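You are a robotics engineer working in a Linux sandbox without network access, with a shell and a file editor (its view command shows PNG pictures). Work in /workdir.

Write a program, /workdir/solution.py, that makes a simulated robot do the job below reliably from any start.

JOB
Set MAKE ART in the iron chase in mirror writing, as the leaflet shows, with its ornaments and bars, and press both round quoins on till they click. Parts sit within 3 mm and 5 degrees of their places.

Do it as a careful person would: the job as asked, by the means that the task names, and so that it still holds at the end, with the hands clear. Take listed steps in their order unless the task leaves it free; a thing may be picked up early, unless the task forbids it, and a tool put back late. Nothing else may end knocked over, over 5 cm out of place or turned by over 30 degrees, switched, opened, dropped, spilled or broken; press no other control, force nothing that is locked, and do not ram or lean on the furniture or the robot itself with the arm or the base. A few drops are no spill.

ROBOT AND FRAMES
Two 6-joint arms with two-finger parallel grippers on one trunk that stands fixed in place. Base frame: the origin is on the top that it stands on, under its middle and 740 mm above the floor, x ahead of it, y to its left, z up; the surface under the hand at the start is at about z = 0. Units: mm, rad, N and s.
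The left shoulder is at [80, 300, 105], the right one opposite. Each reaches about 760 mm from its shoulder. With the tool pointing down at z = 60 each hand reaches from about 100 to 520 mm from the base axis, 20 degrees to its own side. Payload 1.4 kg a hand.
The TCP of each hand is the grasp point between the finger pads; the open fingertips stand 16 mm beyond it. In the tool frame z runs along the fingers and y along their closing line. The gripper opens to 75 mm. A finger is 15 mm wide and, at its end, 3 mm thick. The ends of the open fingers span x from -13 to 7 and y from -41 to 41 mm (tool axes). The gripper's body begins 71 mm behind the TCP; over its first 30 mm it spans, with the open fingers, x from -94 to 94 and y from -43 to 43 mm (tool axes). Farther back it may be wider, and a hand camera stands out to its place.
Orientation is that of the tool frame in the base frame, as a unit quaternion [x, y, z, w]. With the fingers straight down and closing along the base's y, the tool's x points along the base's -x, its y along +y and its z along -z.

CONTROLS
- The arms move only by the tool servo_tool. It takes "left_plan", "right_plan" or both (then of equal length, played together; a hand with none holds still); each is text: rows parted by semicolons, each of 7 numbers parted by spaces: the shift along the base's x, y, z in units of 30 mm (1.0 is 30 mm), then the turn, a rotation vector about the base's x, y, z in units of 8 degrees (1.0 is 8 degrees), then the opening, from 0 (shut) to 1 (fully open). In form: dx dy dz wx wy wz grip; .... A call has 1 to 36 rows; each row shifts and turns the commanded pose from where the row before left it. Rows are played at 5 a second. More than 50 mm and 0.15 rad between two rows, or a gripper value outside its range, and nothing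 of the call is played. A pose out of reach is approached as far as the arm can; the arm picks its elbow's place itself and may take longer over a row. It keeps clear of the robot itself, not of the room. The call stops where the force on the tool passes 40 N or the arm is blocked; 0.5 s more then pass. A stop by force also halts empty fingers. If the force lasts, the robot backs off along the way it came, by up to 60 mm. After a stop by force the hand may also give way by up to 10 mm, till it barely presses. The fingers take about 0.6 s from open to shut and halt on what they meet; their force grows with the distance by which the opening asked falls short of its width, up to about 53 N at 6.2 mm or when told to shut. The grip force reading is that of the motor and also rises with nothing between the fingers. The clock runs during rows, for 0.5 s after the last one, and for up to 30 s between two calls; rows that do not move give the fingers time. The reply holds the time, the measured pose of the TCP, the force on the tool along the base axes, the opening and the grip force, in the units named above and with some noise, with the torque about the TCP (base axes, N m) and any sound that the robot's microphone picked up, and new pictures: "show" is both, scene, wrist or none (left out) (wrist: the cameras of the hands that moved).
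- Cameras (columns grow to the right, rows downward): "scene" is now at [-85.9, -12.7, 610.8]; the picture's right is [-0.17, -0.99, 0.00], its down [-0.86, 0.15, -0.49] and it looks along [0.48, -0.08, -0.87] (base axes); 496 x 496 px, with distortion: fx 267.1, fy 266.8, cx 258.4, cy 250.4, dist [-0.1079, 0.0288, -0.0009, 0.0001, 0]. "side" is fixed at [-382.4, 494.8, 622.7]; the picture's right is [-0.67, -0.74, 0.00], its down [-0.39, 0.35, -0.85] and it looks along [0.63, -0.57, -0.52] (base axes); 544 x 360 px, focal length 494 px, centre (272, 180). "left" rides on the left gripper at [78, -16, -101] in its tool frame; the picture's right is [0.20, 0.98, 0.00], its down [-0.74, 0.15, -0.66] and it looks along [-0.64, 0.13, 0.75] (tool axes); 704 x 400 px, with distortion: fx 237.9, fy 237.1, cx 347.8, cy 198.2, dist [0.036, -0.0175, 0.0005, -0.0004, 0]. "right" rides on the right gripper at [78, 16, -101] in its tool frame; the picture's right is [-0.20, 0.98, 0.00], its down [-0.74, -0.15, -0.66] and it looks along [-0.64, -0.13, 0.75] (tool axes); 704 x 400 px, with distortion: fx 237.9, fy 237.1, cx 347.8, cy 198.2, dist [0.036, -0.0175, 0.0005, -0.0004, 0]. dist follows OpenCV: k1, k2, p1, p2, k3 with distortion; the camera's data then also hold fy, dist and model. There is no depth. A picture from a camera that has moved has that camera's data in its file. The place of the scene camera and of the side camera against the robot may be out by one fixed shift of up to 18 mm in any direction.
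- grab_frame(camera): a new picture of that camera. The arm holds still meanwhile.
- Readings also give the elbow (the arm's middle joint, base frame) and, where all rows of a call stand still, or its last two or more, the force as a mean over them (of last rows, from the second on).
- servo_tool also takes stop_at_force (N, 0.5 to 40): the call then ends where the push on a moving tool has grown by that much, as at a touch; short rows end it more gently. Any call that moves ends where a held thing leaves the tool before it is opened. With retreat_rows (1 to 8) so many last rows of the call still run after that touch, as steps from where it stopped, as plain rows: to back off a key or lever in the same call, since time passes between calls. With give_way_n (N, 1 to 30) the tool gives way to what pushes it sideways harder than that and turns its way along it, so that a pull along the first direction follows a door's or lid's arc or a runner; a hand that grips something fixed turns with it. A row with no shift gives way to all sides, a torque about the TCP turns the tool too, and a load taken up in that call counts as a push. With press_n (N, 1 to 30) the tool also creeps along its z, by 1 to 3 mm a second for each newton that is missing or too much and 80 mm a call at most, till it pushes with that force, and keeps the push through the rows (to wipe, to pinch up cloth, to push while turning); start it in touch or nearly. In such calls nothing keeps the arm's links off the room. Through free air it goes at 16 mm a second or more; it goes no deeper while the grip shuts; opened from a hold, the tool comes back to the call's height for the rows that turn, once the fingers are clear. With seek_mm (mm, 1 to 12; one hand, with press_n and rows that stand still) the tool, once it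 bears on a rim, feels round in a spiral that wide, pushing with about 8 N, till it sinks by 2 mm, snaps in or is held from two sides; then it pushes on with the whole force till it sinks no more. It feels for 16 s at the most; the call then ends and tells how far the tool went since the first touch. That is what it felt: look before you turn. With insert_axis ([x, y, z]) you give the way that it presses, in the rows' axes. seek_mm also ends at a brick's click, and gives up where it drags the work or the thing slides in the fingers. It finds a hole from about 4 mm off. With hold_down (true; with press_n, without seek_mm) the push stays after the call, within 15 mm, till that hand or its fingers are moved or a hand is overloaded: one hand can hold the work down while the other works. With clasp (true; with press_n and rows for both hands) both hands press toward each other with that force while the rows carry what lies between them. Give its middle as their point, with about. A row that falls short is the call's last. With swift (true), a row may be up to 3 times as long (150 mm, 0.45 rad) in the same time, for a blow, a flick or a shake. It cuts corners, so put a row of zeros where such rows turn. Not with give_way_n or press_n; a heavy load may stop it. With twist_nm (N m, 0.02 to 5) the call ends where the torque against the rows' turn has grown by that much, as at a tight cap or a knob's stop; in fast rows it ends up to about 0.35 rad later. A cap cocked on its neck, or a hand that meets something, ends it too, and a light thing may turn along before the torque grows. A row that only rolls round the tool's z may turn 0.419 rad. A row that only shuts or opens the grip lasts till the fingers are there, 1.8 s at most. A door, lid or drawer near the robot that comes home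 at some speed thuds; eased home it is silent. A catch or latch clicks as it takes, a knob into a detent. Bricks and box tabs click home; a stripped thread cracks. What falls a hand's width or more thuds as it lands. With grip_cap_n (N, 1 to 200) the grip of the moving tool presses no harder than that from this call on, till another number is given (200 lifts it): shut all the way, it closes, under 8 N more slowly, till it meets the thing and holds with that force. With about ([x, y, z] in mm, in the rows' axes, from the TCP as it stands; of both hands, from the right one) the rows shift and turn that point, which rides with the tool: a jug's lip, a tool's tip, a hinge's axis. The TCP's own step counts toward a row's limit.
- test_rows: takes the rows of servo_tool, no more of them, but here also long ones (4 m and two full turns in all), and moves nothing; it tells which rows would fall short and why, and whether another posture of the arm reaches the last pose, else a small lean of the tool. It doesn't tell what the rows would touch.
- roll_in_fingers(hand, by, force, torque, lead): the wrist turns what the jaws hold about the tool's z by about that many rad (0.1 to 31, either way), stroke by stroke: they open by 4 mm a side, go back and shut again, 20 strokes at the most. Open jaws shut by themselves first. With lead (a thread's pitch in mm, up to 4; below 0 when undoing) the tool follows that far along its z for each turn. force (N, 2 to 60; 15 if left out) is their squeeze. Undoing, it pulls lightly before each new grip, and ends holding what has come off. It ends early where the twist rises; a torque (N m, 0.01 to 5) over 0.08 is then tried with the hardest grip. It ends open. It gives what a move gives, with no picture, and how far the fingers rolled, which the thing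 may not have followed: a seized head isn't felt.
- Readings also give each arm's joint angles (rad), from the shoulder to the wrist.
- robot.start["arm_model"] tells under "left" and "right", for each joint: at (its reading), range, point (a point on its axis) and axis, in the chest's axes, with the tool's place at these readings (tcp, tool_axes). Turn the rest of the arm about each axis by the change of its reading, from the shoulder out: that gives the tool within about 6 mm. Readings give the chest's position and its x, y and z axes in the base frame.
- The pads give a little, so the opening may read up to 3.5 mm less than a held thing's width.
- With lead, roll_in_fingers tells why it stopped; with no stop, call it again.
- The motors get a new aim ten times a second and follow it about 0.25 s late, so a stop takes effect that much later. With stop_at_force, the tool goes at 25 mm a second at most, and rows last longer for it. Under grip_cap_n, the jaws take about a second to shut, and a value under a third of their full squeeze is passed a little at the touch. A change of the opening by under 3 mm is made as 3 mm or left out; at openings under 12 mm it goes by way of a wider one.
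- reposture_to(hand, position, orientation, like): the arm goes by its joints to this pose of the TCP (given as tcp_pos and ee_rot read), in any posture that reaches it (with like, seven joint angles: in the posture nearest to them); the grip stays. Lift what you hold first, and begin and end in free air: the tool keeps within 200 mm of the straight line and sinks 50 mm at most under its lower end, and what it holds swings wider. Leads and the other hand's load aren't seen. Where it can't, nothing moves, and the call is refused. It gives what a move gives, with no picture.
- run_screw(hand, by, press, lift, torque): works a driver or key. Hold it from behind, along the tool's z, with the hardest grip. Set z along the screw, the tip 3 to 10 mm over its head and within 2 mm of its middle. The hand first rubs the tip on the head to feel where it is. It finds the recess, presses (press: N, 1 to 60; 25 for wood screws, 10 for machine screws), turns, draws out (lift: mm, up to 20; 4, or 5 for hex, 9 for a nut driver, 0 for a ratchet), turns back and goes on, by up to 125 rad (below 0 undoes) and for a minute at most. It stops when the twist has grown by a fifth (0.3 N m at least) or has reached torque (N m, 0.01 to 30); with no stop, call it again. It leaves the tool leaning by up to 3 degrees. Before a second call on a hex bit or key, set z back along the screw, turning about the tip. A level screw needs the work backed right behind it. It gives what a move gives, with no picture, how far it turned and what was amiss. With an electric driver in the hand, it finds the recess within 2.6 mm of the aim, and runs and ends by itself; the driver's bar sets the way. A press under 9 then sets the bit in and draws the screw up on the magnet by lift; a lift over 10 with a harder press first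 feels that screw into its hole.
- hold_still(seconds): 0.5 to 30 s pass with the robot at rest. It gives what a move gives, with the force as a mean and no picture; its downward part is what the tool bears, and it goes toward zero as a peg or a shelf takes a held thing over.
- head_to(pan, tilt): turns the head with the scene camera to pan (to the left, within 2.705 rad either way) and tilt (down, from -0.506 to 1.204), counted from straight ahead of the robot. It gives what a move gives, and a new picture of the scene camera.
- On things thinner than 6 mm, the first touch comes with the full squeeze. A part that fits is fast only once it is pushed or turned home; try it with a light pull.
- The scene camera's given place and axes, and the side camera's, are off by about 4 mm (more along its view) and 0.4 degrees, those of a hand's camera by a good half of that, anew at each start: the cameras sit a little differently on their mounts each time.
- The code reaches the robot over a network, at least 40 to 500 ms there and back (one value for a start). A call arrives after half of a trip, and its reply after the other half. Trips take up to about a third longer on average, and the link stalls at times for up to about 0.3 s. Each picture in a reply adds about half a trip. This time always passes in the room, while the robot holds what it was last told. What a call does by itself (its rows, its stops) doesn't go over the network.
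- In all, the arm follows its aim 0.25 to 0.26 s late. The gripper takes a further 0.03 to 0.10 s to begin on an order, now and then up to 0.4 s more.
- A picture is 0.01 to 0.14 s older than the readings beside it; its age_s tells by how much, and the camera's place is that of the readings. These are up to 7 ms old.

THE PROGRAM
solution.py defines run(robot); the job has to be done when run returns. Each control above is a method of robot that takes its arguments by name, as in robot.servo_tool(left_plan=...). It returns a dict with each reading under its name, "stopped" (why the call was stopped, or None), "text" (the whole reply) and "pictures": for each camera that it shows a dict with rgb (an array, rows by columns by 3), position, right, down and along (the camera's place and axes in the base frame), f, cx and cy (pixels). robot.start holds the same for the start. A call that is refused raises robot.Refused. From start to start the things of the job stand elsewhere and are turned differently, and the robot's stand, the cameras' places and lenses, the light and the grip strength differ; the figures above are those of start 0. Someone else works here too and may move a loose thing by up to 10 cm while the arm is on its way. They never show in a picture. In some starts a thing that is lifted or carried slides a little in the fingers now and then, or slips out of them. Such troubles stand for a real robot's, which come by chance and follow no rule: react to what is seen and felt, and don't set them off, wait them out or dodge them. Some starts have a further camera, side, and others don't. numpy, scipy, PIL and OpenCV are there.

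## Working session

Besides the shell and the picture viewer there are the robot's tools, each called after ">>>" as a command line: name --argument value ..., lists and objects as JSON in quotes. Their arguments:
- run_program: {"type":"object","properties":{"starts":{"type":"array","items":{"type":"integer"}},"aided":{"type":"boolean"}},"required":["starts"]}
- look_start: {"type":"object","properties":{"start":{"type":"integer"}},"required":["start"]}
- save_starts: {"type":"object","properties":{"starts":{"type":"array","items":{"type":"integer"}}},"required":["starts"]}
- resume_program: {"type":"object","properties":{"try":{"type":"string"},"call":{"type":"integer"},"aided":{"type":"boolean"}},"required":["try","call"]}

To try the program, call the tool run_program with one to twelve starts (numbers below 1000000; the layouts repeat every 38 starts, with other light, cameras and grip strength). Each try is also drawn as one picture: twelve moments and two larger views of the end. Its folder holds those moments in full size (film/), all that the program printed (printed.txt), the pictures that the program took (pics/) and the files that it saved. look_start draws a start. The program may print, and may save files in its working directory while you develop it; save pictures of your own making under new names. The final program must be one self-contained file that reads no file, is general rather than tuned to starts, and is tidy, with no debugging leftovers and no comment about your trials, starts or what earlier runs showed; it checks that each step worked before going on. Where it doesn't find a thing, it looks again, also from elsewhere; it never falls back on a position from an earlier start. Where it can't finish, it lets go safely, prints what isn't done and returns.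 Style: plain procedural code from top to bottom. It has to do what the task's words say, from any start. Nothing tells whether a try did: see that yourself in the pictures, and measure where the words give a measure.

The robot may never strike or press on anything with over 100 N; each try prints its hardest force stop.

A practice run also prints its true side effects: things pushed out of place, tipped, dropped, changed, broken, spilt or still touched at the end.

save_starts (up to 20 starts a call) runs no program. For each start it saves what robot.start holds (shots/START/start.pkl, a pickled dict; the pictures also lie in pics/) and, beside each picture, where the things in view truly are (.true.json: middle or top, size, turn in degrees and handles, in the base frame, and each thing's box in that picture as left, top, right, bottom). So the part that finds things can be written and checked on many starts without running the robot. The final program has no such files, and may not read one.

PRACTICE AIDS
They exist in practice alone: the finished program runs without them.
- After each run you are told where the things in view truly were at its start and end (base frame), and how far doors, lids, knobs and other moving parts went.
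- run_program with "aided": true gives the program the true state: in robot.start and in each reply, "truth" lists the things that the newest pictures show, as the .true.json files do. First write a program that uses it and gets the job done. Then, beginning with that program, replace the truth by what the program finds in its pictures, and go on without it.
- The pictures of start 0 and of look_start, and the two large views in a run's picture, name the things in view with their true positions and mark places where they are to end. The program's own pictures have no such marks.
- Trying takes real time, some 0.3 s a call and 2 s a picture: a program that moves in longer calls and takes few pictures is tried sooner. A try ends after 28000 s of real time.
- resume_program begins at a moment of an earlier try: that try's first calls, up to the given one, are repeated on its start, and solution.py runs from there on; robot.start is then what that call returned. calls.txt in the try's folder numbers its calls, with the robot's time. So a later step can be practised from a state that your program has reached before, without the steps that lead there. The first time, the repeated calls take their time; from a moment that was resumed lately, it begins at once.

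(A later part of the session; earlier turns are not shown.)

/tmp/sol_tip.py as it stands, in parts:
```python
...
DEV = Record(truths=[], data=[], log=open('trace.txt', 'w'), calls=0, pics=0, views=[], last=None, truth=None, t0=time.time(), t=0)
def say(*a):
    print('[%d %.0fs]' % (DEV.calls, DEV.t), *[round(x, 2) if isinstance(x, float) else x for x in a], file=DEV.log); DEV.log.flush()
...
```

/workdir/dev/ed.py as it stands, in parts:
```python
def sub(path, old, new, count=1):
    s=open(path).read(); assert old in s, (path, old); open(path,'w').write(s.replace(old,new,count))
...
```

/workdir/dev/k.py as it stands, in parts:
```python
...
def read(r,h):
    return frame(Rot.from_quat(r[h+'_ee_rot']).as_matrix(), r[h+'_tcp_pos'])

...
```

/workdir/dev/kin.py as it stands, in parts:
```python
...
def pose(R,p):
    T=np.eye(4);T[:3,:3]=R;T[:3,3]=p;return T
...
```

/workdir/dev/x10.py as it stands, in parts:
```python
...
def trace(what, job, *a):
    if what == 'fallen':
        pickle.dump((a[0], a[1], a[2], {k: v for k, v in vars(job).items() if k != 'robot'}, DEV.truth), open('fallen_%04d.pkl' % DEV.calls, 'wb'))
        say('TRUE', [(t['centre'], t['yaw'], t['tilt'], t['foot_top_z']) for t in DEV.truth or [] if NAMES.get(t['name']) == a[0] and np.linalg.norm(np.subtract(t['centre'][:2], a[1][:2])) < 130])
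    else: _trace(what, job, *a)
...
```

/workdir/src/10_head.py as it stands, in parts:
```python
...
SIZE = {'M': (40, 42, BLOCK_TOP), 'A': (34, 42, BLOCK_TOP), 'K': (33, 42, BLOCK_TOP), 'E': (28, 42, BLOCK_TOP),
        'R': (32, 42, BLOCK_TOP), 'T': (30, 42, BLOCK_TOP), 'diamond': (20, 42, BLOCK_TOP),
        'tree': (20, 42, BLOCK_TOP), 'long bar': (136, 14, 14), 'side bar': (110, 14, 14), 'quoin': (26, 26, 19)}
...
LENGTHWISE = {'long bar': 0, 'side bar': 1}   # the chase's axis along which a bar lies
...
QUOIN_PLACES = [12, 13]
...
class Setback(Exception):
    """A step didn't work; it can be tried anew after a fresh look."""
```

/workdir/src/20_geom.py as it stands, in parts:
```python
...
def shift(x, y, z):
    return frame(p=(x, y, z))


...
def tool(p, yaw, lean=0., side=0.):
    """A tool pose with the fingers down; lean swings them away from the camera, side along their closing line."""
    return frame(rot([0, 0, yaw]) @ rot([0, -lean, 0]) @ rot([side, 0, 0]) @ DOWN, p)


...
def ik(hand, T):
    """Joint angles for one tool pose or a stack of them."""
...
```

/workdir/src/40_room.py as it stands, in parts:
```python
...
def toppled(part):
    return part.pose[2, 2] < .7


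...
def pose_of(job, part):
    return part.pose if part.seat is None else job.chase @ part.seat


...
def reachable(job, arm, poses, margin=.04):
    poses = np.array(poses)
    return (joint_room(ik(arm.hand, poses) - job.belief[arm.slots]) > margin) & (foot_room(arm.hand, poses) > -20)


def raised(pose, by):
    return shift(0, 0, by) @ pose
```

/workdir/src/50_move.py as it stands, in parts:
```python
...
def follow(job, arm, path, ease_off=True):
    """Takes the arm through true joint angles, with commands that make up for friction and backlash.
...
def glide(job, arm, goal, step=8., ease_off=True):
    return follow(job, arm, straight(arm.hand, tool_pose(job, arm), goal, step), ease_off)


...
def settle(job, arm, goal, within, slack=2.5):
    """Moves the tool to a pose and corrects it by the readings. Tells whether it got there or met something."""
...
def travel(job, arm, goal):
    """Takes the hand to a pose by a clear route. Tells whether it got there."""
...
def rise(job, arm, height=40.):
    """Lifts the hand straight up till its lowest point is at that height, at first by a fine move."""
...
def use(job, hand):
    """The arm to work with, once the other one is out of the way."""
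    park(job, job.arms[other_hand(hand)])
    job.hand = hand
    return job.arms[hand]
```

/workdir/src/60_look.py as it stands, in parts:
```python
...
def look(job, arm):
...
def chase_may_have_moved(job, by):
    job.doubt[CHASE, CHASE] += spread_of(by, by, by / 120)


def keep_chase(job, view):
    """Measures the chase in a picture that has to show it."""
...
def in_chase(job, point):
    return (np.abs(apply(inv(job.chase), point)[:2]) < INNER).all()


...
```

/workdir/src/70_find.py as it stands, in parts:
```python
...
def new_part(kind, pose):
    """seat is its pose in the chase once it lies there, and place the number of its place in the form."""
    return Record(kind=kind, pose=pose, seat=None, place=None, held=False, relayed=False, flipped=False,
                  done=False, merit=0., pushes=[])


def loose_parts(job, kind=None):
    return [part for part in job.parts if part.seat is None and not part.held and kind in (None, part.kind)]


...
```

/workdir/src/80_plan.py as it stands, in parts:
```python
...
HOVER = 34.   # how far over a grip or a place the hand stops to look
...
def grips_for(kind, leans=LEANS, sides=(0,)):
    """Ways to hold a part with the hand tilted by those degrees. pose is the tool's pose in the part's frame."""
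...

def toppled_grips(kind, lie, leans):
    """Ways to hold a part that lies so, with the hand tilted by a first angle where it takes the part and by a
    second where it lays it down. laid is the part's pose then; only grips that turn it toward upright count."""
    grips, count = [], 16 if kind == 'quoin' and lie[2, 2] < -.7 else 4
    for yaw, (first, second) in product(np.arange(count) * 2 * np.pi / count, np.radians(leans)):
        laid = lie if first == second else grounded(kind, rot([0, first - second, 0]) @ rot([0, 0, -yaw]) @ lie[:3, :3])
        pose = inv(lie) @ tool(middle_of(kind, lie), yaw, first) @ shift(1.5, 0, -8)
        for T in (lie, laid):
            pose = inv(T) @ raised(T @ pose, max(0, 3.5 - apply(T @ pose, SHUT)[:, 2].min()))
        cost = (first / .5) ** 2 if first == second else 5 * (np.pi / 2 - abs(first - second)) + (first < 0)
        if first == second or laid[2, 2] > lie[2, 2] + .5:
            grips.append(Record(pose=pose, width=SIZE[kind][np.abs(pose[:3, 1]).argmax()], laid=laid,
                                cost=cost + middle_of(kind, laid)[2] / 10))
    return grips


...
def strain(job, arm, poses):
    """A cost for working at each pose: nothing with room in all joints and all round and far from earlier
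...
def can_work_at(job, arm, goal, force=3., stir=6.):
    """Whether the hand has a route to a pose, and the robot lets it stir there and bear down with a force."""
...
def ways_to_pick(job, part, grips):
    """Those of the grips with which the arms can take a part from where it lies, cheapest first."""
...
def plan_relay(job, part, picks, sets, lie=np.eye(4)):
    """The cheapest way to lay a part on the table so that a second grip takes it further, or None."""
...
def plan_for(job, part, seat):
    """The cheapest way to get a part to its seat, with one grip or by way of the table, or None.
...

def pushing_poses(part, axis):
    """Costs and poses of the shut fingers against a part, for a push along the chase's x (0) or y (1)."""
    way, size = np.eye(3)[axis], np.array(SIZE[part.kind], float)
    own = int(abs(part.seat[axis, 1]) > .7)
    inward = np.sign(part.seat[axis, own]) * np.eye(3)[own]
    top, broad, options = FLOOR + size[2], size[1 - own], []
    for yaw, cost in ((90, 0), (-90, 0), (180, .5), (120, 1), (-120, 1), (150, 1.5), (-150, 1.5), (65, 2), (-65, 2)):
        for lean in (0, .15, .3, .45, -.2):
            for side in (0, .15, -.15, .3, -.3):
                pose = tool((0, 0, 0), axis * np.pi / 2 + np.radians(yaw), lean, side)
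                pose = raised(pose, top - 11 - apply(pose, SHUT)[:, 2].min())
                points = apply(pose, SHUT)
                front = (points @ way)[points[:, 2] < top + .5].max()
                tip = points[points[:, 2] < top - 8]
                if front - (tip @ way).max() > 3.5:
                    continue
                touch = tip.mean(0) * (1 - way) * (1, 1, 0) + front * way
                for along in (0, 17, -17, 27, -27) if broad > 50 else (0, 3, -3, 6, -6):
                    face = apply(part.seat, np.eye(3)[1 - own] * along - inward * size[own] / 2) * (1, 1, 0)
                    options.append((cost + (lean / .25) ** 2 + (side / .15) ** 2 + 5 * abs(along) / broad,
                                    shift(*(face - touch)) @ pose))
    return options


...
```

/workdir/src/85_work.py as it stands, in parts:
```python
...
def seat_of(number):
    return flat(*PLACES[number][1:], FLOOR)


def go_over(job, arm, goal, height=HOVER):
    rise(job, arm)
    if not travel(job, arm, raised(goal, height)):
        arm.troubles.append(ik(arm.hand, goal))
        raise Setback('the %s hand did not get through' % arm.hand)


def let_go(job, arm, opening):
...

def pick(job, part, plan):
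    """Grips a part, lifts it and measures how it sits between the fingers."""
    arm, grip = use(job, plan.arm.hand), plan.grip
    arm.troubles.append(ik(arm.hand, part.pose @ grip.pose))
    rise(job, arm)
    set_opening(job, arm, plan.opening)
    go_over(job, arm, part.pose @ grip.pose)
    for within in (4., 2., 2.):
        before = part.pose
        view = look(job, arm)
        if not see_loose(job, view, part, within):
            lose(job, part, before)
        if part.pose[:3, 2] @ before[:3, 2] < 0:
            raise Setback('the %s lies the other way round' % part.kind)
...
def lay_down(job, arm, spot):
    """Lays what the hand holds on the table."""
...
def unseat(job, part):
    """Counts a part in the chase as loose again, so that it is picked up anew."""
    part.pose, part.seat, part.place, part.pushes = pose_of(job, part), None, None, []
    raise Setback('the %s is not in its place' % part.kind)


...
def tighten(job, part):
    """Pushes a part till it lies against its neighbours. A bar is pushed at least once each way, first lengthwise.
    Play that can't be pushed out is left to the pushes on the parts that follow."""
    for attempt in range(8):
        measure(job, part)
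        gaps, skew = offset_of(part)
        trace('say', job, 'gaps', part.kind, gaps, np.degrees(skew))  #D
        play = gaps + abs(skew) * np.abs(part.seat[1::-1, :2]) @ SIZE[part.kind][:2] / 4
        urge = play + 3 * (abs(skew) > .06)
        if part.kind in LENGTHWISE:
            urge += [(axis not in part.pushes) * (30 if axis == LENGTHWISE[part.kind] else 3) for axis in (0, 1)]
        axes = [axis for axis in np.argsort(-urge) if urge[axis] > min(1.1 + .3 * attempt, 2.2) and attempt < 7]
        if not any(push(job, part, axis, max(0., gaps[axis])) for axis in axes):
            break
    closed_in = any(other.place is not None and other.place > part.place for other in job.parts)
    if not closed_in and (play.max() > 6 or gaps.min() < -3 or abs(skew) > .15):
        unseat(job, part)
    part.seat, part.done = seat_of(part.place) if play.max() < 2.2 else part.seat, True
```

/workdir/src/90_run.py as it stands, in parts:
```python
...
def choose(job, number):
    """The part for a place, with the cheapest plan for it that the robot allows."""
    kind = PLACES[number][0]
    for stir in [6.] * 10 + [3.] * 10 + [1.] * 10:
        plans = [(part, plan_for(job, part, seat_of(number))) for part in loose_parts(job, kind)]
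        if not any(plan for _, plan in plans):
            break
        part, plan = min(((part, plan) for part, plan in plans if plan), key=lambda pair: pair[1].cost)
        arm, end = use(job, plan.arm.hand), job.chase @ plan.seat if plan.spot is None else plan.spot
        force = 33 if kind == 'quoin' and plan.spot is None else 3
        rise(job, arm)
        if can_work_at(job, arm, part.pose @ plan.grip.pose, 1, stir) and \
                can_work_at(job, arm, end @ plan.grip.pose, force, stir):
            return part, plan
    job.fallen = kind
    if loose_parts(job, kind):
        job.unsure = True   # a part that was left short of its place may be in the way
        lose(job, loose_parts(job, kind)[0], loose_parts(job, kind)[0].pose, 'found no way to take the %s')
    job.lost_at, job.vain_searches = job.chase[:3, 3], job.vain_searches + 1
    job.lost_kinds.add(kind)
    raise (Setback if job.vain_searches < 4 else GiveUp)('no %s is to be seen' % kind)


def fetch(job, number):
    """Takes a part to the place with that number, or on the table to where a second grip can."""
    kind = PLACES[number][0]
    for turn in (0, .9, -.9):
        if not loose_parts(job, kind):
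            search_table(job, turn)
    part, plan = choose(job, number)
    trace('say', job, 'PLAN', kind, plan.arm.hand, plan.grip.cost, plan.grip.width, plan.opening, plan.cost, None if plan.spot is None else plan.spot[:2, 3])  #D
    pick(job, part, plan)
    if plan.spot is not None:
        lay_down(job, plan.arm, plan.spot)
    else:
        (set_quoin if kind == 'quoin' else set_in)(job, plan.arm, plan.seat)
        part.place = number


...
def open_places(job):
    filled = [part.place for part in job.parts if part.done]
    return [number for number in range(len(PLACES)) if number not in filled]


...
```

```bash
cd /workdir; cat dev/ed.py; python3 - <<'E'
import sys; sys.path.insert(0,'dev')
from ed import sub
sub('src/85_work.py','''def go_over(job, arm, goal, height=HOVER):
    rise(job, arm)
    if not travel(job, arm, raised(goal, height)):
''','''def go_over(job, arm, goal, height=HOVER):
    """Takes the hand over a pose. A bar is carried higher than other parts, as its free end may dip."""
    more = 22 * (arm.load is not None and arm.load.kind in LENGTHWISE)
    ups = [up for up in (more, more / 2) if reachable(job, arm, [raised(goal, height + up)])[0]]
    rise(job, arm, 40 + more)
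    if not travel(job, arm, raised(goal, height + max(ups, default=0))):
''')
sub('src/85_work.py','''    arm, grip = use(job, plan.arm.hand), plan.grip
    arm.troubles.append(ik(arm.hand, part.pose @ grip.pose))
''','''    arm, grip = use(job, plan.arm.hand), plan.grip
    loosen(job, part)
    arm.troubles.append(ik(arm.hand, part.pose @ grip.pose))
''')
sub('src/85_work.py','''def pick(job, part, plan):
''','''def loosen(job, part):
    """Counts a part as loose, even if it lies in the chase."""
    part.pose, part.seat, part.place, part.pushes = pose_of(job, part), None, None, []
    part.done = part.astray = False


def pick(job, part, plan):
''')
sub('src/85_work.py','''    """Counts a part in the chase as loose again, so that it is picked up anew."""
    part.pose, part.seat, part.place, part.pushes = pose_of(job, part), None, None, []
''','''    """Gives up a part's seat in the chase, so that it is picked up anew."""
    loosen(job, part)
''')
sub('src/85_work.py','''    if not closed_in and (play.max() > 6 or gaps.min() < -3 or abs(skew) > .15):
        unseat(job, part)
    part.seat, part.done = seat_of(part.place) if play.max() < 2.2 else part.seat, True
''','''    astray = play.max() > 6 or gaps.min() < -3 or abs(skew) > .15
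    if astray and (part.astray or not closed_in):
        unseat(job, part)
    part.seat, part.done, part.astray = seat_of(part.place) if play.max() < 2.2 else part.seat, True, astray
''')
sub('src/85_work.py','''    Play that can't be pushed out is left to the pushes on the parts that follow."""
''','''    Play that can't be pushed out is first left to the pushes on the parts that follow."""
''')
sub('src/70_find.py','''done=False, merit=0., pushes=[])''','''done=False, astray=False, merit=0., pushes=[])''')
sub('src/80_plan.py','''def toppled_grips(kind, lie, leans):
''','''def scant_grips(kind):
    """Ways to hold a part that others close in: a bar by its very end, a block by what stands above the bars."""
    moves = [shift(-12, 0, 0), shift(12, 0, 0)] if kind in LENGTHWISE else [shift(0, 0, 8.5)]
    grips = [Record(pose=move @ grip.pose, width=grip.width, cost=grip.cost + 3)
             for move in moves for grip in grips_for(kind)]
    return [grip for grip in grips if abs(grip.pose[0, 3]) < SIZE[kind][0] / 2 - 5]


def toppled_grips(kind, lie, leans):
''')
sub('src/80_plan.py','''def pushing_poses(part, axis):
''','''def plan_removal(job, number):
    """The last part that can be taken out of the chase to make room at a place, and a plan for that; or None."""
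    later = [part for part in job.parts if part.place in range(number, QUOIN_PLACES[0])]
    strays = [part for part in loose_parts(job) if in_chase(job, part.pose[:3, 3]) and not toppled(part)]
    for part in strays + sorted(later, key=lambda part: -part.place):
        picks = ways_to_pick(job, part, grips_for(part.kind) + scant_grips(part.kind))
        plan = plan_relay(job, part, picks, picks)
        if plan is not None:
            return part, plan
    return None


def pushing_poses(part, axis):
''')
sub('src/90_run.py','''    """The part for a place, with the cheapest plan for it that the robot allows."""
''','''    """The part for a place, or else one that is in its way, with the cheapest plan that the robot allows."""
''')
sub('src/90_run.py','''        if not any(plan for _, plan in plans):
            break
        part, plan = min(((part, plan) for part, plan in plans if plan), key=lambda pair: pair[1].cost)
''','''        best = min(((part, plan) for part, plan in plans if plan), key=lambda pair: pair[1].cost, default=None)
        best = best or plans and plan_removal(job, number)
        if not best:
            break
        part, plan = best
''')
sub('src/90_run.py','''can_work_at(job, arm, part.pose @ plan.grip.pose, 1, stir)''','''can_work_at(job, arm, pose_of(job, part) @ plan.grip.pose, 1, stir)''')
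sub('src/90_run.py','''    """Takes a part to the place with that number, or on the table to where a second grip can."""
''','''    """Takes a part to the place with that number, or to a spot of the table if its plan says so."""
''')
sub('src/90_run.py','''trace('say', job, 'PLAN', kind,''','''trace('say', job, 'PLAN', part.kind,''')
E
ls runs/055_start3046 | head -50
```

```text
def sub(path, old, new, count=1):
    s=open(path).read(); assert old in s, (path, old); open(path,'w').write(s.replace(old,new,count))
def between(path, a, b, new):
    s=open(path).read(); i=s.index(a); j=s.index(b,i) if b else len(s); open(path,'w').write(s[:i]+new+s[j:])
calls.txt
data.pkl
film
film.png
npics.txt
pics
printed.txt
solution.py
state_0041.pkl
state_0105.pkl
state_0120.pkl
state_0151.pkl
state_0163.pkl
state_0169.pkl
state_0191.pkl
state_0205.pkl
state_0228.pkl
state_0257.pkl
state_0272.pkl
state_0294.pkl
state_0318.pkl
state_0341.pkl
state_0368.pkl
state_0381.pkl
state_0405.pkl
state_0432.pkl
state_0444.pkl
state_0473.pkl
state_0486.pkl
state_0514.pkl
state_0545.pkl
state_0558.pkl
state_0581.pkl
state_0609.pkl
state_0624.pkl
state_0645.pkl
state_0670.pkl
state_0706.pkl
state_0742.pkl
state_0791.pkl
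state_0849.pkl
trace.txt
truths.pkl
views.pkl
```

```bash
cd /workdir; cat > dev/q49.py <<'E'
exec(open('/workdir/dev/lib.py').read())
import copy
for run in sorted(glob.glob('/workdir/runs/055_*'))[:6]:
    for f in sorted(glob.glob(run+'/state_*.pkl')):
        job=Record(**pickle.load(open(f,'rb')))
        if open_places(job)==[12,13]: break
    for target in (9,3,7):
        J=copy.deepcopy(job); t0=time.time()
        part=next(p for p in J.parts if p.place==target)
        picks=ways_to_pick(J,part,grips_for(part.kind)+scant_grips(part.kind)); plan=plan_relay(J,part,picks,picks)
        if plan is None: print(run[-4:],target,'cannot take target'); continue
        loosen(J,part); part.pose=plan.spot; out=[]
        while not plan_for(J,part,seat_of(target)):
            r=plan_removal(J,target)
            if r is None: out.append('STUCK'); break
            p,pl=r; out.append('%s(%d,%.1f)'%(p.kind,pl.opening-pl.grip.width,pl.cost)); loosen(J,p); p.pose=pl.spot
        print(run[-4:],target,plan.opening-plan.grip.width,out,'%.0fs'%(time.time()-t0),flush=True)
E
timeout 560 python3 dev/q49.py
```

```text
3036 9 6 ['side bar(14,5.7)', 'long bar(6,24.2)'] 22s
3036 3 6 ['side bar(20,6.7)', 'tree(6,18.6)', 'long bar(6,24.2)', 'T(6,18.7)', 'R(6,18.9)', 'A(6,18.9)', 'diamond(20,12.4)', 'long bar(20,17.2)'] 48s
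3036 7 6 ['long bar(9,12.1)', 'tree(6,18.6)', 'side bar(14,5.9)', 'T(20,3.2)'] 35s
3037 9 6 ['side bar(14,6.3)', 'long bar(6,23.8)'] 21s
3037 3 6 ['side bar(20,7.8)', 'tree(6,19.5)', 'long bar(6,23.9)', 'T(6,19.4)', 'R(6,19.2)', 'A(6,19.0)', 'diamond(20,12.4)', 'long bar(20,18.0)'] 46s
3037 7 6 ['long bar(9,7.9)', 'tree(6,19.3)', 'side bar(14,6.3)', 'T(20,3.9)'] 40s
3038 9 6 ['side bar(14,5.7)', 'STUCK'] 18s
3038 3 6 ['side bar(20,6.6)', 'tree(6,18.7)', 'T(6,18.7)', 'long bar(20,7.6)', 'R(6,18.8)', 'A(6,18.9)', 'diamond(20,12.6)', 'long bar(14,20.6)'] 48s
3038 7 6 ['long bar(9,12.1)', 'tree(6,18.6)', 'side bar(14,5.8)', 'T(20,3.2)'] 41s
3039 9 6 ['side bar(14,5.8)', 'STUCK'] 17s
3039 3 6 ['side bar(20,7.3)', 'tree(6,19.0)', 'T(6,19.3)', 'long bar(20,7.2)', 'R(6,19.5)', 'A(6,19.8)', 'diamond(20,13.5)', 'long bar(14,20.5)'] 48s
3039 7 6 ['long bar(9,8.4)', 'tree(6,18.9)', 'side bar(14,5.8)', 'T(20,3.8)'] 34s
3040 9 6 ['side bar(14,5.9)', 'long bar(6,23.0)'] 23s
3040 3 6 ['side bar(20,6.8)', 'tree(6,18.7)', 'long bar(6,23.0)', 'T(6,18.8)', 'R(6,18.8)', 'A(6,18.9)', 'diamond(20,12.5)', 'long bar(20,16.9)'] 50s
3040 7 6 ['long bar(9,7.7)', 'tree(6,18.7)', 'side bar(14,5.9)', 'T(20,3.2)'] 42s
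3041 9 6 ['side bar(14,5.8)', 'long bar(6,23.0)'] 20s
```

```bash
cd /workdir; python3 - <<'E'
import sys; sys.path.insert(0,'dev')
from ed import sub
sub('src/80_plan.py','''    """The last part that can be taken out of the chase to make room at a place, and a plan for that; or None."""
    later = [part for part in job.parts if part.place in range(number, QUOIN_PLACES[0])]
    strays = [part for part in loose_parts(job) if in_chase(job, part.pose[:3, 3]) and not toppled(part)]
    for part in strays + sorted(later, key=lambda part: -part.place):
''','''    """If a part lies loose in the chase or was set after the one for this place, it may be in the way.
    Gives the last part that can be taken out then, with a plan for that; or None."""
    seated = sorted((part for part in job.parts if part.place in range(QUOIN_PLACES[0])), key=lambda part: -part.place)
    strays = [part for part in loose_parts(job) if in_chase(job, part.pose[:3, 3]) and not toppled(part)]
    for part in strays + (seated if seated and seated[0].place > number else []):
''')
E
cat > dev/x11.py <<'E'
# practice scenario: a block is taken out of the form, or the form is jostled, to exercise the recovery
import os
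def scenario():
    for k in range(99):
        try:
            os.mkdir('/tmp/scn/%d' % k); return k
        except FileExistsError: pass
        except OSError: return int(time.time() * 1e3)
DEV.case = [(11, 9), (12, 9), (5, 3), (8, 3), (12, 7), (11, None), (11, None), (11, 9), (11, None), (7, None), (12, 3), (12, None)][scenario() % 12]
say('CASE', DEV.case, os.getcwd())
_next_step = next_step
def next_step(job):
    if DEV.case and open_places(job)[0] == DEV.case[0]:
        (trigger, target), DEV.case = DEV.case, None
        trace('state', job, 'scenario')
        if target is not None:
            part = next(p for p in job.parts if p.place == target)
            picks = ways_to_pick(job, part, grips_for(part.kind) + scant_grips(part.kind)); plan = plan_relay(job, part, picks, picks)
            say('TAKE OUT', part.kind); pick(job, part, plan); lay_down(job, plan.arm, plan.spot); return
        rng = np.random.default_rng(int(abs(job.chase[0, 3] * 1000)))
        x = rng.uniform(0, 50) if trigger > 7 else rng.uniform(45, 65)
        ways = [(strain(job, a, [job.chase @ P])[0], a, P) for a in job.arms.values() for yaw in (0, np.pi) for P in [tool((x, 20.8, 21.5 + 16), yaw)]]
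        _, arm, P = min(ways, key=lambda w: w[0])
        rise(job, use(job, arm.hand)); arm.asked = 0.
        go_over(job, arm, job.chase @ P, 26); keep_chase(job, look(job, arm))
        settle(job, arm, job.chase @ P, 1.5, 1.5)
        say('JOSTLE', x)
        for dx, dy in ((-5, -16), (-25, -17), (-45, -15)):
            glide(job, arm, job.chase @ shift(dx, dy, 0) @ P)
        chase_may_have_moved(job, 4.)
        raise Setback('the form was jostled')
    return _next_step(job)
E
sed -i 's/r=plan_removal(J,target)/r=plan_removal(J,open_places(J)[0])/; s/while not plan_for(J,part,seat_of(target)):/while not any(plan_for(J,q,seat_of(open_places(J)[0])) for q in loose_parts(J,PLACES[open_places(J)[0]][0])):/; s/\[:6\]/[2:4]/; s/(9,3,7)/(9,)/' dev/q49.py; timeout 300 python3 dev/q49.py; rm -rf /tmp/scn; mkdir /tmp/scn; ./build.sh dev/main.py dev/x11.py
```

```text
3038 9 6 ['side bar(14,5.7)', 'T(6,18.7)', 'long bar(20,7.6)'] 26s
3039 9 6 ['side bar(14,5.8)', 'T(6,19.2)', 'long bar(20,7.3)'] 29s
```

>>> run_program --starts '[3060,3061,3062,3063,3064,3065,3066,3067,3068,3069]' --aided true

```text
start 3060: the program ran to its end; ended at 1750 s after 1438 calls; force stops 0; side effects: none; picture: runs/059_start3060/film.png
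truly, at the start (base frame, mm): iron chase middle [220.0, -63.0, 8.0], turned -133.0 degrees; letter m block middle [440.0, 357.0, 12.0], turned -72.0 degrees; letter a block middle [481.0, 116.0, 12.0], turned -179.0 degrees; letter k block middle [231.0, 214.0, 12.0], turned 62.0 degrees; letter e block middle [111.0, 77.0, 12.0], turned 45.0 degrees; diamond ornament block middle [471.0, 243.0, 12.0], turned -173.0 degrees; letter a block middle [620.0, 66.0, 12.0], turned -98.0 degrees; letter r block middle [380.0, 21.0, 12.0], turned 4.0 degrees; letter t block middle [314.0, 276.0, 12.0], turned -14.0 degrees; tree ornament block middle [372.0, 159.0, 12.0], turned 172.0 degrees; long spacing bar middle [214.0, -247.0, 7.0], turned 42.0 degrees; long spacing bar middle [-59.0, -205.0, 7.0], turned -160.0 degrees; side bar middle [313.0, -147.0, 7.0], turned 48.0 degrees; round quoin middle [122.0, -381.0, 10.0], turned 131.0 degrees; round quoin middle [77.0, -144.0, 10.0], turned 8.0 degrees; leaflet middle [432.0, -239.0, 133.0], turned -138.0 degrees
truly, at the end (base frame, mm): iron chase middle [220.0, -63.0, 8.0], turned -133.0 degrees; letter m block middle [208.0, -146.0, 17.0], turned -133.0 degrees; letter a block middle [234.0, -119.0, 17.0], turned -133.0 degrees; letter k block middle [257.0, -95.0, 17.0], turned -133.0 degrees; letter e block middle [277.0, -72.0, 17.0], turned -133.0 degrees; diamond ornament block middle [160.0, -115.0, 17.0], turned -133.0 degrees; letter a block middle [178.0, -96.0, 17.0], turned -133.0 degrees; letter r block middle [201.0, -71.0, 17.0], turned -133.0 degrees; letter t block middle [222.0, -49.0, 17.0], turned -133.0 degrees; tree ornament block middle [239.0, -31.0, 17.0], turned -133.0 degrees; long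 spacing bar middle [180.0, -52.0, 12.0], turned 46.0 degrees; long spacing bar middle [221.0, -92.0, 12.0], turned -133.0 degrees; side bar middle [268.0, -33.0, 12.0], turned -44.0 degrees; round quoin middle [122.0, -381.0, 10.0], turned 131.0 degrees; round quoin middle [281.0, -17.0, 15.0], turned -10.0 degrees; leaflet middle [432.0, -239.0, 133.0], turned -138.0 degrees
Trying again: lost sight of the A
Trying again: the form was jostled
Stopped: the left arm finds no way to its resting place
While clearing the hands: the left arm finds no way to its resting place
Not done: the quoin of place 14

start 3061: the program ran to its end; ended at 2136 s after 1295 calls; force stops 0; side effects: none; picture: runs/059_start3061/film.png
truly, at the start (base frame, mm): iron chase middle [274.0, 246.0, 8.0], turned -91.0 degrees; letter m block middle [245.0, 413.0, 12.0], turned -114.0 degrees; letter a block middle [427.0, 467.0, 12.0], turned -44.0 degrees; letter k block middle [255.0, 486.0, 12.0], turned 36.0 degrees; letter e block middle [146.0, 373.0, 12.0], turned 65.0 degrees; diamond ornament block middle [394.0, 602.0, 12.0], turned 126.0 degrees; letter a block middle [330.0, 572.0, 12.0], turned 130.0 degrees; letter r block middle [359.0, 451.0, 12.0], turned 141.0 degrees; letter t block middle [205.0, 561.0, 12.0], turned -177.0 degrees; tree ornament block middle [32.0, 466.0, 12.0], turned -116.0 degrees; long spacing bar middle [196.0, 30.0, 7.0], turned -78.0 degrees; long spacing bar middle [417.0, 103.0, 7.0], turned 121.0 degrees; side bar middle [313.0, -36.0, 7.0], turned -176.0 degrees; round quoin middle [420.0, 294.0, 10.0], turned -130.0 degrees; round quoin middle [366.0, -100.0, 10.0], turned -146.0 degrees
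truly, at the end (base frame, mm): iron chase middle [274.0, 246.0, 8.0], turned -91.0 degrees; letter m block middle [321.0, 176.0, 17.0], turned -91.0 degrees; letter a block middle [266.0, 194.0, 17.0], turned -91.0 degrees; letter k block middle [323.0, 247.0, 17.0], turned -91.0 degrees; letter e block middle [324.0, 277.0, 17.0], turned -91.0 degrees; diamond ornament block middle [265.0, 167.0, 17.0], turned 89.0 degrees; letter a block middle [322.0, 213.0, 17.0], turned -91.0 degrees; letter r block middle [267.0, 227.0, 17.0], turned -91.0 degrees; letter t block middle [267.0, 258.0, 17.0], turned -91.0 degrees; tree ornament block middle [268.0, 283.0, 17.0], turned -91.0 degrees; long spacing bar middle [295.0, 225.0, 12.0], turned 89.0 degrees; long spacing bar middle [239.0, 227.0, 12.0], turned 89.0 degrees; side bar middle [290.0, 300.0, 12.0], turned 178.0 degrees; round quoin middle [290.0, 321.0, 15.0], turned -119.0 degrees; round quoin middle [217.0, 227.0, 15.0], turned -60.0 degrees; leaflet middle [589.0, 253.0, 133.0], turned -88.0 degrees
The form is set and both quoins have clicked.

start 3062: the program ran to its end; ended at 2013 s after 1179 calls; force stops 0; side effects: none; picture: runs/059_start3062/film.png
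truly, at the start (base frame, mm): iron chase middle [310.0, -39.0, 8.0], turned -100.0 degrees; letter m block middle [382.0, 131.0, 12.0], turned 169.0 degrees; letter a block middle [141.0, 129.0, 12.0], turned 44.0 degrees; letter k block middle [448.0, -11.0, 12.0], turned -5.0 degrees; letter e block middle [124.0, 14.0, 12.0], turned 116.0 degrees; diamond ornament block middle [349.0, 250.0, 12.0], turned -101.0 degrees; letter a block middle [600.0, 177.0, 12.0], turned 147.0 degrees; letter r block middle [306.0, 397.0, 12.0], turned -128.0 degrees; letter t block middle [453.0, 71.0, 12.0], turned -97.0 degrees; tree ornament block middle [471.0, 368.0, 12.0], turned -160.0 degrees; long spacing bar middle [204.0, -186.0, 7.0], turned 1.0 degrees; long spacing bar middle [375.0, -227.0, 7.0], turned -180.0 degrees; side bar middle [332.0, -371.0, 7.0], turned 154.0 degrees; round quoin middle [490.0, -72.0, 10.0], turned -19.0 degrees; round quoin middle [501.0, -165.0, 10.0], turned 3.0 degrees; ink tin middle [699.0, 320.0, 28.0], turned 0.0 degrees
truly, at the end (base frame, mm): iron chase middle [310.0, -39.0, 8.0], turned -100.0 degrees; letter m block middle [346.0, -115.0, 17.0], turned -100.0 degrees; letter a block middle [353.0, -79.0, 17.0], turned -100.0 degrees; letter k block middle [358.0, -46.0, 17.0], turned -100.0 degrees; letter e block middle [364.0, -15.0, 17.0], turned -100.0 degrees; diamond ornament block middle [289.0, -116.0, 17.0], turned 80.0 degrees; letter a block middle [294.0, -89.0, 17.0], turned -100.0 degrees; letter r block middle [299.0, -57.0, 17.0], turned -100.0 degrees; letter t block middle [305.0, -26.0, 17.0], turned -100.0 degrees; tree ornament block middle [308.0, -1.0, 17.0], turned -100.0 degrees; long spacing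 bar middle [327.0, -63.0, 12.0], turned 80.0 degrees; long spacing bar middle [271.0, -53.0, 12.0], turned -100.0 degrees; side bar middle [334.0, 12.0, 12.0], turned 170.0 degrees; round quoin middle [251.0, -49.0, 15.0], turned -87.0 degrees; round quoin middle [337.0, 33.0, 15.0], turned 46.0 degrees
Trying again: lost sight of the long bar
The form is set and both quoins have clicked.

start 3063: the program ran to its end; ended at 1805 s after 1018 calls; force stops 0; side effects: none; picture: runs/059_start3063/film.png
truly, at the start (base frame, mm): iron chase middle [329.0, -153.0, 8.0], turned -87.0 degrees; letter m block middle [257.0, 10.0, 12.0], turned -38.0 degrees; letter a block middle [493.0, 42.0, 12.0], turned 39.0 degrees; letter k block middle [155.0, -23.0, 12.0], turned -27.0 degrees; letter e block middle [385.0, 27.0, 12.0], turned 121.0 degrees; diamond ornament block middle [267.0, 98.0, 12.0], turned 138.0 degrees; letter a block middle [305.0, 183.0, 12.0], turned -95.0 degrees; letter r block middle [105.0, 94.0, 12.0], turned 151.0 degrees; letter t block middle [437.0, 267.0, 12.0], turned -81.0 degrees; tree ornament block middle [453.0, 116.0, 12.0], turned 58.0 degrees; long spacing bar middle [175.0, -368.0, 7.0], turned -73.0 degrees; long spacing bar middle [416.0, -466.0, 7.0], turned 28.0 degrees; side bar middle [361.0, -333.0, 7.0], turned -29.0 degrees; round quoin middle [201.0, -184.0, 10.0], turned -94.0 degrees; round quoin middle [497.0, -134.0, 10.0], turned -10.0 degrees; leaflet middle [641.0, -242.0, 133.0], turned -94.0 degrees
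truly, at the end (base frame, mm): iron chase middle [329.0, -153.0, 8.0], turned -87.0 degrees; letter m block middle [381.0, -220.0, 17.0], turned -87.0 degrees; letter a block middle [325.0, -206.0, 17.0], turned -87.0 degrees; letter k block middle [378.0, -149.0, 17.0], turned -87.0 degrees; letter e block middle [377.0, -119.0, 17.0], turned -87.0 degrees; diamond ornament block middle [326.0, -232.0, 17.0], turned -87.0 degrees; letter a block middle [380.0, -183.0, 17.0], turned -87.0 degrees; letter r block middle [323.0, -173.0, 17.0], turned -87.0 degrees; letter t block middle [321.0, -142.0, 17.0], turned -87.0 degrees; tree ornament block middle [320.0, -117.0, 17.0], turned -87.0 degrees; long spacing bar middle [351.0, -173.0, 12.0], turned 93.0 degrees; long spacing bar middle [295.0, -175.0, 12.0], turned 93.0 degrees; side bar middle [341.0, -98.0, 12.0], turned 2.0 degrees; round quoin middle [340.0, -77.0, 15.0], turned -155.0 degrees; round quoin middle [274.0, -176.0, 15.0], turned -30.0 degrees; leaflet middle [641.0, -242.0, 133.0], turned -94.0 degrees
The form is set and both quoins have clicked.

start 3064: the program ran to its end; ended at 1743 s after 1085 calls; force stops 0; side effects: none; picture: runs/059_start3064/film.png
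truly, at the start (base frame, mm): iron chase middle [295.0, -111.0, 8.0], turned -99.0 degrees; letter m block middle [472.0, 214.0, 12.0], turned -161.0 degrees; letter a block middle [466.0, -81.0, 12.0], turned 2.0 degrees; letter k block middle [108.0, 140.0, 12.0], turned -1.0 degrees; letter e block middle [386.0, 55.0, 12.0], turned 110.0 degrees; diamond ornament block middle [206.0, 235.0, 12.0], turned -113.0 degrees; letter a block middle [223.0, 134.0, 12.0], turned -118.0 degrees; letter r block middle [471.0, 133.0, 12.0], turned 105.0 degrees; letter t block middle [95.0, -140.0, 12.0], turned 137.0 degrees; tree ornament block middle [272.0, 45.0, 12.0], turned 94.0 degrees; long spacing bar middle [170.0, -311.0, 7.0], turned -106.0 degrees; long spacing bar middle [457.0, -269.0, 7.0], turned -81.0 degrees; side bar middle [333.0, -418.0, 7.0], turned 29.0 degrees; round quoin middle [455.0, -459.0, 10.0], turned 113.0 degrees; round quoin middle [294.0, -323.0, 10.0], turned 75.0 degrees; ink tin middle [684.0, 320.0, 28.0], turned 0.0 degrees
truly, at the end (base frame, mm): iron chase middle [295.0, -111.0, 8.0], turned -99.0 degrees; letter m block middle [333.0, -187.0, 17.0], turned -99.0 degrees; letter a block middle [280.0, -161.0, 17.0], turned -99.0 degrees; letter k block middle [344.0, -117.0, 17.0], turned -99.0 degrees; letter e block middle [349.0, -87.0, 17.0], turned -99.0 degrees; diamond ornament block middle [276.0, -188.0, 17.0], turned -99.0 degrees; letter a block middle [338.0, -150.0, 17.0], turned -99.0 degrees; letter r block middle [285.0, -129.0, 17.0], turned -99.0 degrees; letter t block middle [290.0, -98.0, 17.0], turned -99.0 degrees; tree ornament block middle [294.0, -74.0, 17.0], turned -99.0 degrees; long spacing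 bar middle [257.0, -125.0, 12.0], turned -99.0 degrees; long spacing bar middle [312.0, -135.0, 12.0], turned -99.0 degrees; side bar middle [318.0, -59.0, 12.0], turned -10.0 degrees; round quoin middle [236.0, -122.0, 15.0], turned 21.0 degrees; round quoin middle [321.0, -39.0, 15.0], turned -123.0 degrees
Trying again: lost sight of the R
The form is set and both quoins have clicked.

start 3065: the program ran to its end; ended at 1778 s after 964 calls; force stops 0; side effects: none; picture: runs/059_start3065/film.png
truly, at the start (base frame, mm): iron chase middle [299.0, 10.0, 8.0], turned -90.0 degrees; letter m block middle [169.0, 238.0, 12.0], turned -165.0 degrees; letter a block middle [280.0, 416.0, 12.0], turned -43.0 degrees; letter k block middle [281.0, 252.0, 12.0], turned 156.0 degrees; letter e block middle [162.0, 86.0, 12.0], turned 92.0 degrees; diamond ornament block middle [260.0, 346.0, 12.0], turned 12.0 degrees; letter a block middle [378.0, 176.0, 12.0], turned -42.0 degrees; letter r block middle [408.0, 298.0, 12.0], turned 100.0 degrees; letter t block middle [189.0, 423.0, 12.0], turned -142.0 degrees; tree ornament block middle [451.0, 20.0, 12.0], turned -99.0 degrees; long spacing bar middle [162.0, -175.0, 7.0], turned 130.0 degrees; long spacing bar middle [269.0, -219.0, 7.0], turned -89.0 degrees; side bar middle [328.0, -272.0, 7.0], turned -57.0 degrees; round quoin middle [404.0, -194.0, 10.0], turned 105.0 degrees; round quoin middle [479.0, -273.0, 10.0], turned -129.0 degrees; ink tin middle [649.0, 370.0, 28.0], turned 0.0 degrees
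truly, at the end (base frame, mm): iron chase middle [299.0, 10.0, 8.0], turned -90.0 degrees; letter m block middle [348.0, -59.0, 17.0], turned -90.0 degrees; letter a block middle [292.0, -42.0, 17.0], turned -90.0 degrees; letter k block middle [348.0, 12.0, 17.0], turned -90.0 degrees; letter e block middle [348.0, 42.0, 17.0], turned -90.0 degrees; diamond ornament block middle [292.0, -69.0, 17.0], turned -90.0 degrees; letter a block middle [348.0, -22.0, 17.0], turned -90.0 degrees; letter r block middle [292.0, -9.0, 17.0], turned -90.0 degrees; letter t block middle [292.0, 22.0, 17.0], turned -90.0 degrees; tree ornament block middle [292.0, 47.0, 17.0], turned -90.0 degrees; long spacing bar middle [320.0, -11.0, 12.0], turned 90.0 degrees; long spacing bar middle [264.0, -11.0, 12.0], turned -90.0 degrees; side bar middle [314.0, 64.0, 12.0], turned 0.0 degrees; round quoin middle [313.0, 85.0, 15.0], turned 86.0 degrees; round quoin middle [242.0, -10.0, 15.0], turned -36.0 degrees; ink tin middle [634.0, 470.0, 28.0], turned 0.0 degrees
The form is set and both quoins have clicked.

start 3066: the program ran to its end; ended at 1559 s after 838 calls; force stops 0; side effects: none; picture: runs/059_start3066/film.png
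truly, at the start (base frame, mm): iron chase middle [349.0, -40.0, 8.0], turned -90.0 degrees; letter m block middle [486.0, -157.0, 12.0], turned -140.0 degrees; letter a block middle [372.0, 306.0, 12.0], turned -52.0 degrees; letter k block middle [249.0, 183.0, 12.0], turned -101.0 degrees; letter e block middle [312.0, 400.0, 12.0], turned -143.0 degrees; diamond ornament block middle [111.0, 172.0, 12.0], turned 179.0 degrees; letter a block middle [405.0, 206.0, 12.0], turned -80.0 degrees; letter r block middle [247.0, 98.0, 12.0], turned 83.0 degrees; letter t block middle [147.0, -13.0, 12.0], turned -4.0 degrees; tree ornament block middle [500.0, 313.0, 12.0], turned 11.0 degrees; long spacing bar middle [337.0, -426.0, 7.0], turned -18.0 degrees; long spacing bar middle [163.0, -82.0, 7.0], turned 161.0 degrees; side bar middle [287.0, -275.0, 7.0], turned 122.0 degrees; round quoin middle [495.0, -284.0, 10.0], turned -58.0 degrees; round quoin middle [270.0, -183.0, 10.0], turned 55.0 degrees; ink tin middle [699.0, 320.0, 28.0], turned 0.0 degrees
truly, at the end (base frame, mm): iron chase middle [349.0, -40.0, 8.0], turned -90.0 degrees; letter m block middle [398.0, -109.0, 17.0], turned -90.0 degrees; letter a block middle [398.0, -72.0, 17.0], turned -90.0 degrees; letter k block middle [398.0, -38.0, 17.0], turned -90.0 degrees; letter e block middle [398.0, -7.0, 17.0], turned -89.0 degrees; diamond ornament block middle [342.0, -119.0, 17.0], turned 90.0 degrees; letter a block middle [342.0, -92.0, 17.0], turned -89.0 degrees; letter r block middle [341.0, -58.0, 17.0], turned -89.0 degrees; letter t block middle [341.0, -27.0, 17.0], turned -89.0 degrees; tree ornament block middle [341.0, -3.0, 17.0], turned -89.0 degrees; long spacing bar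 middle [370.0, -61.0, 12.0], turned 90.0 degrees; long spacing bar middle [313.0, -61.0, 12.0], turned 91.0 degrees; side bar middle [363.0, 15.0, 12.0], turned 180.0 degrees; round quoin middle [292.0, -60.0, 15.0], turned -149.0 degrees; round quoin middle [363.0, 35.0, 15.0], turned 13.0 degrees
Trying again: the form was jostled
The form is set and both quoins have clicked.

start 3067: the program ran to its end; ended at 2441 s after 1790 calls; force stops 0; side effects: none; picture: runs/059_start3067/film.png
truly, at the start (base frame, mm): iron chase middle [267.0, -120.0, 8.0], turned -3.0 degrees; letter m block middle [386.0, 74.0, 12.0], turned -106.0 degrees; letter a block middle [475.0, -55.0, 12.0], turned 44.0 degrees; letter k block middle [370.0, 204.0, 12.0], turned 147.0 degrees; letter e block middle [464.0, 253.0, 12.0], turned -163.0 degrees; diamond ornament block middle [101.0, 68.0, 12.0], turned 20.0 degrees; letter a block middle [303.0, 125.0, 12.0], turned -58.0 degrees; letter r block middle [117.0, -50.0, 12.0], turned -134.0 degrees; letter t block middle [507.0, 176.0, 12.0], turned -15.0 degrees; tree ornament block middle [180.0, 71.0, 12.0], turned -90.0 degrees; long spacing bar middle [223.0, -419.0, 7.0], turned 104.0 degrees; long spacing bar middle [322.0, -367.0, 7.0], turned -117.0 degrees; side bar middle [403.0, -275.0, 7.0], turned 5.0 degrees; round quoin middle [224.0, -265.0, 10.0], turned -17.0 degrees; round quoin middle [467.0, -419.0, 10.0], turned 154.0 degrees; ink tin middle [684.0, 320.0, 28.0], turned 0.0 degrees
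truly, at the end (base frame, mm): iron chase middle [268.0, -120.0, 8.0], turned -3.0 degrees; letter m block middle [339.0, -75.0, 17.0], turned -3.0 degrees; letter a block middle [319.0, -130.0, 17.0], turned -3.0 degrees; letter k block middle [269.0, -71.0, 17.0], turned -3.0 degrees; letter e block middle [238.0, -69.0, 17.0], turned -3.0 degrees; diamond ornament block middle [346.0, -131.0, 17.0], turned -3.0 degrees; letter a block middle [302.0, -72.0, 17.0], turned -3.0 degrees; letter r block middle [286.0, -128.0, 17.0], turned -3.0 degrees; letter t block middle [256.0, -126.0, 17.0], turned -3.0 degrees; tree ornament block middle [231.0, -125.0, 17.0], turned -3.0 degrees; long spacing bar middle [286.0, -156.0, 12.0], turned 177.0 degrees; long spacing bar middle [289.0, -100.0, 12.0], turned 177.0 degrees; side bar middle [214.0, -102.0, 12.0], turned 87.0 degrees; round quoin middle [285.0, -177.0, 15.0], turned -20.0 degrees; round quoin middle [193.0, -101.0, 15.0], turned 80.0 degrees
Trying again: the form was jostled
Trying again: the tree is not in its place
Trying again: the T is not in its place
Trying again: lost sight of the tree
The form is set and both quoins have clicked.

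start 3068: the program ran to its end; ended at 2147 s after 1206 calls; force stops 0; side effects: none; picture: runs/059_start3068/film.png
truly, at the start (base frame, mm): iron chase middle [346.0, 14.0, 8.0], turned -175.0 degrees; letter m block middle [489.0, 280.0, 12.0], turned 74.0 degrees; letter a block middle [147.0, 292.0, 12.0], turned 124.0 degrees; letter k block middle [335.0, -123.0, 12.0], turned -143.0 degrees; letter e block middle [396.0, 205.0, 12.0], turned -20.0 degrees; diamond ornament block middle [79.0, 29.0, 12.0], turned -7.0 degrees; letter a block middle [293.0, 259.0, 12.0], turned -15.0 degrees; letter r block middle [184.0, 96.0, 12.0], turned -7.0 degrees; letter t block middle [342.0, 405.0, 12.0], turned -1.0 degrees; tree ornament block middle [294.0, 184.0, 12.0], turned 0.0 degrees; long spacing bar middle [167.0, -161.0, 7.0], turned -96.0 degrees; long spacing bar middle [408.0, -402.0, 7.0], turned 3.0 degrees; side bar middle [509.0, -247.0, 7.0], turned 147.0 degrees; round quoin middle [419.0, -207.0, 10.0], turned -177.0 degrees; round quoin middle [490.0, -33.0, 10.0], turned 126.0 degrees; ink tin middle [699.0, 320.0, 28.0], turned 0.0 degrees
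truly, at the end (base frame, mm): iron chase middle [346.0, 14.0, 8.0], turned -175.0 degrees; letter m block middle [282.0, -41.0, 17.0], turned -175.0 degrees; letter a block middle [293.0, 16.0, 17.0], turned -175.0 degrees; letter k block middle [352.0, -35.0, 17.0], turned -175.0 degrees; letter e block middle [383.0, -32.0, 17.0], turned -175.0 degrees; diamond ornament block middle [267.0, 14.0, 17.0], turned 5.0 degrees; letter a block middle [319.0, -38.0, 17.0], turned -175.0 degrees; letter r block middle [326.0, 19.0, 17.0], turned -175.0 degrees; letter t block middle [357.0, 22.0, 17.0], turned -175.0 degrees; tree ornament block middle [382.0, 24.0, 17.0], turned -175.0 degrees; long spacing bar middle [323.0, 47.0, 12.0], turned 5.0 degrees; long spacing bar middle [327.0, -9.0, 12.0], turned 5.0 degrees; side bar middle [402.0, 4.0, 12.0], turned -85.0 degrees; round quoin middle [422.0, 6.0, 15.0], turned 93.0 degrees; round quoin middle [321.0, 68.0, 15.0], turned 158.0 degrees
Trying again: lost sight of the tree
The form is set and both quoins have clicked.

start 3069: the program ran to its end; ended at 1759 s after 932 calls; force stops 0; side effects: none; picture: runs/059_start3069/film.png
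truly, at the start (base frame, mm): iron chase middle [305.0, -94.0, 8.0], turned -90.0 degrees; letter m block middle [79.0, -126.0, 12.0], turned -57.0 degrees; letter a block middle [372.0, 67.0, 12.0], turned 160.0 degrees; letter k block middle [129.0, -42.0, 12.0], turned -70.0 degrees; letter e block middle [153.0, 311.0, 12.0], turned -16.0 degrees; diamond ornament block middle [257.0, 78.0, 12.0], turned 173.0 degrees; letter a block middle [368.0, 184.0, 12.0], turned -75.0 degrees; letter r block middle [133.0, 168.0, 12.0], turned -86.0 degrees; letter t block middle [318.0, 325.0, 12.0], turned 75.0 degrees; tree ornament block middle [294.0, 221.0, 12.0], turned -31.0 degrees; long spacing bar middle [405.0, -225.0, 7.0], turned 5.0 degrees; long spacing bar middle [173.0, -339.0, 7.0], turned -76.0 degrees; side bar middle [362.0, -291.0, 7.0], turned -152.0 degrees; round quoin middle [163.0, -176.0, 10.0], turned -60.0 degrees; round quoin middle [310.0, -449.0, 10.0], turned 150.0 degrees; ink tin middle [634.0, 370.0, 28.0], turned 0.0 degrees
truly, at the end (base frame, mm): iron chase middle [306.0, -94.0, 8.0], turned -90.0 degrees; letter m block middle [354.0, -163.0, 17.0], turned -90.0 degrees; letter a block middle [354.0, -126.0, 17.0], turned -90.0 degrees; letter k block middle [354.0, -92.0, 17.0], turned -90.0 degrees; letter e block middle [354.0, -62.0, 17.0], turned -90.0 degrees; diamond ornament block middle [298.0, -173.0, 17.0], turned 90.0 degrees; letter a block middle [298.0, -146.0, 17.0], turned -90.0 degrees; letter r block middle [298.0, -113.0, 17.0], turned -90.0 degrees; letter t block middle [298.0, -82.0, 17.0], turned -90.0 degrees; tree ornament block middle [298.0, -58.0, 17.0], turned -90.0 degrees; long spacing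 bar middle [326.0, -115.0, 12.0], turned 90.0 degrees; long spacing bar middle [270.0, -114.0, 12.0], turned 90.0 degrees; side bar middle [320.0, -40.0, 12.0], turned 179.0 degrees; round quoin middle [319.0, -19.0, 15.0], turned 9.0 degrees; round quoin middle [249.0, -115.0, 15.0], turned -139.0 degrees; ink tin middle [634.0, 370.0, 28.0], turned 0.0 degrees
Trying again: the form was jostled
The form is set and both quoins have clicked.
```

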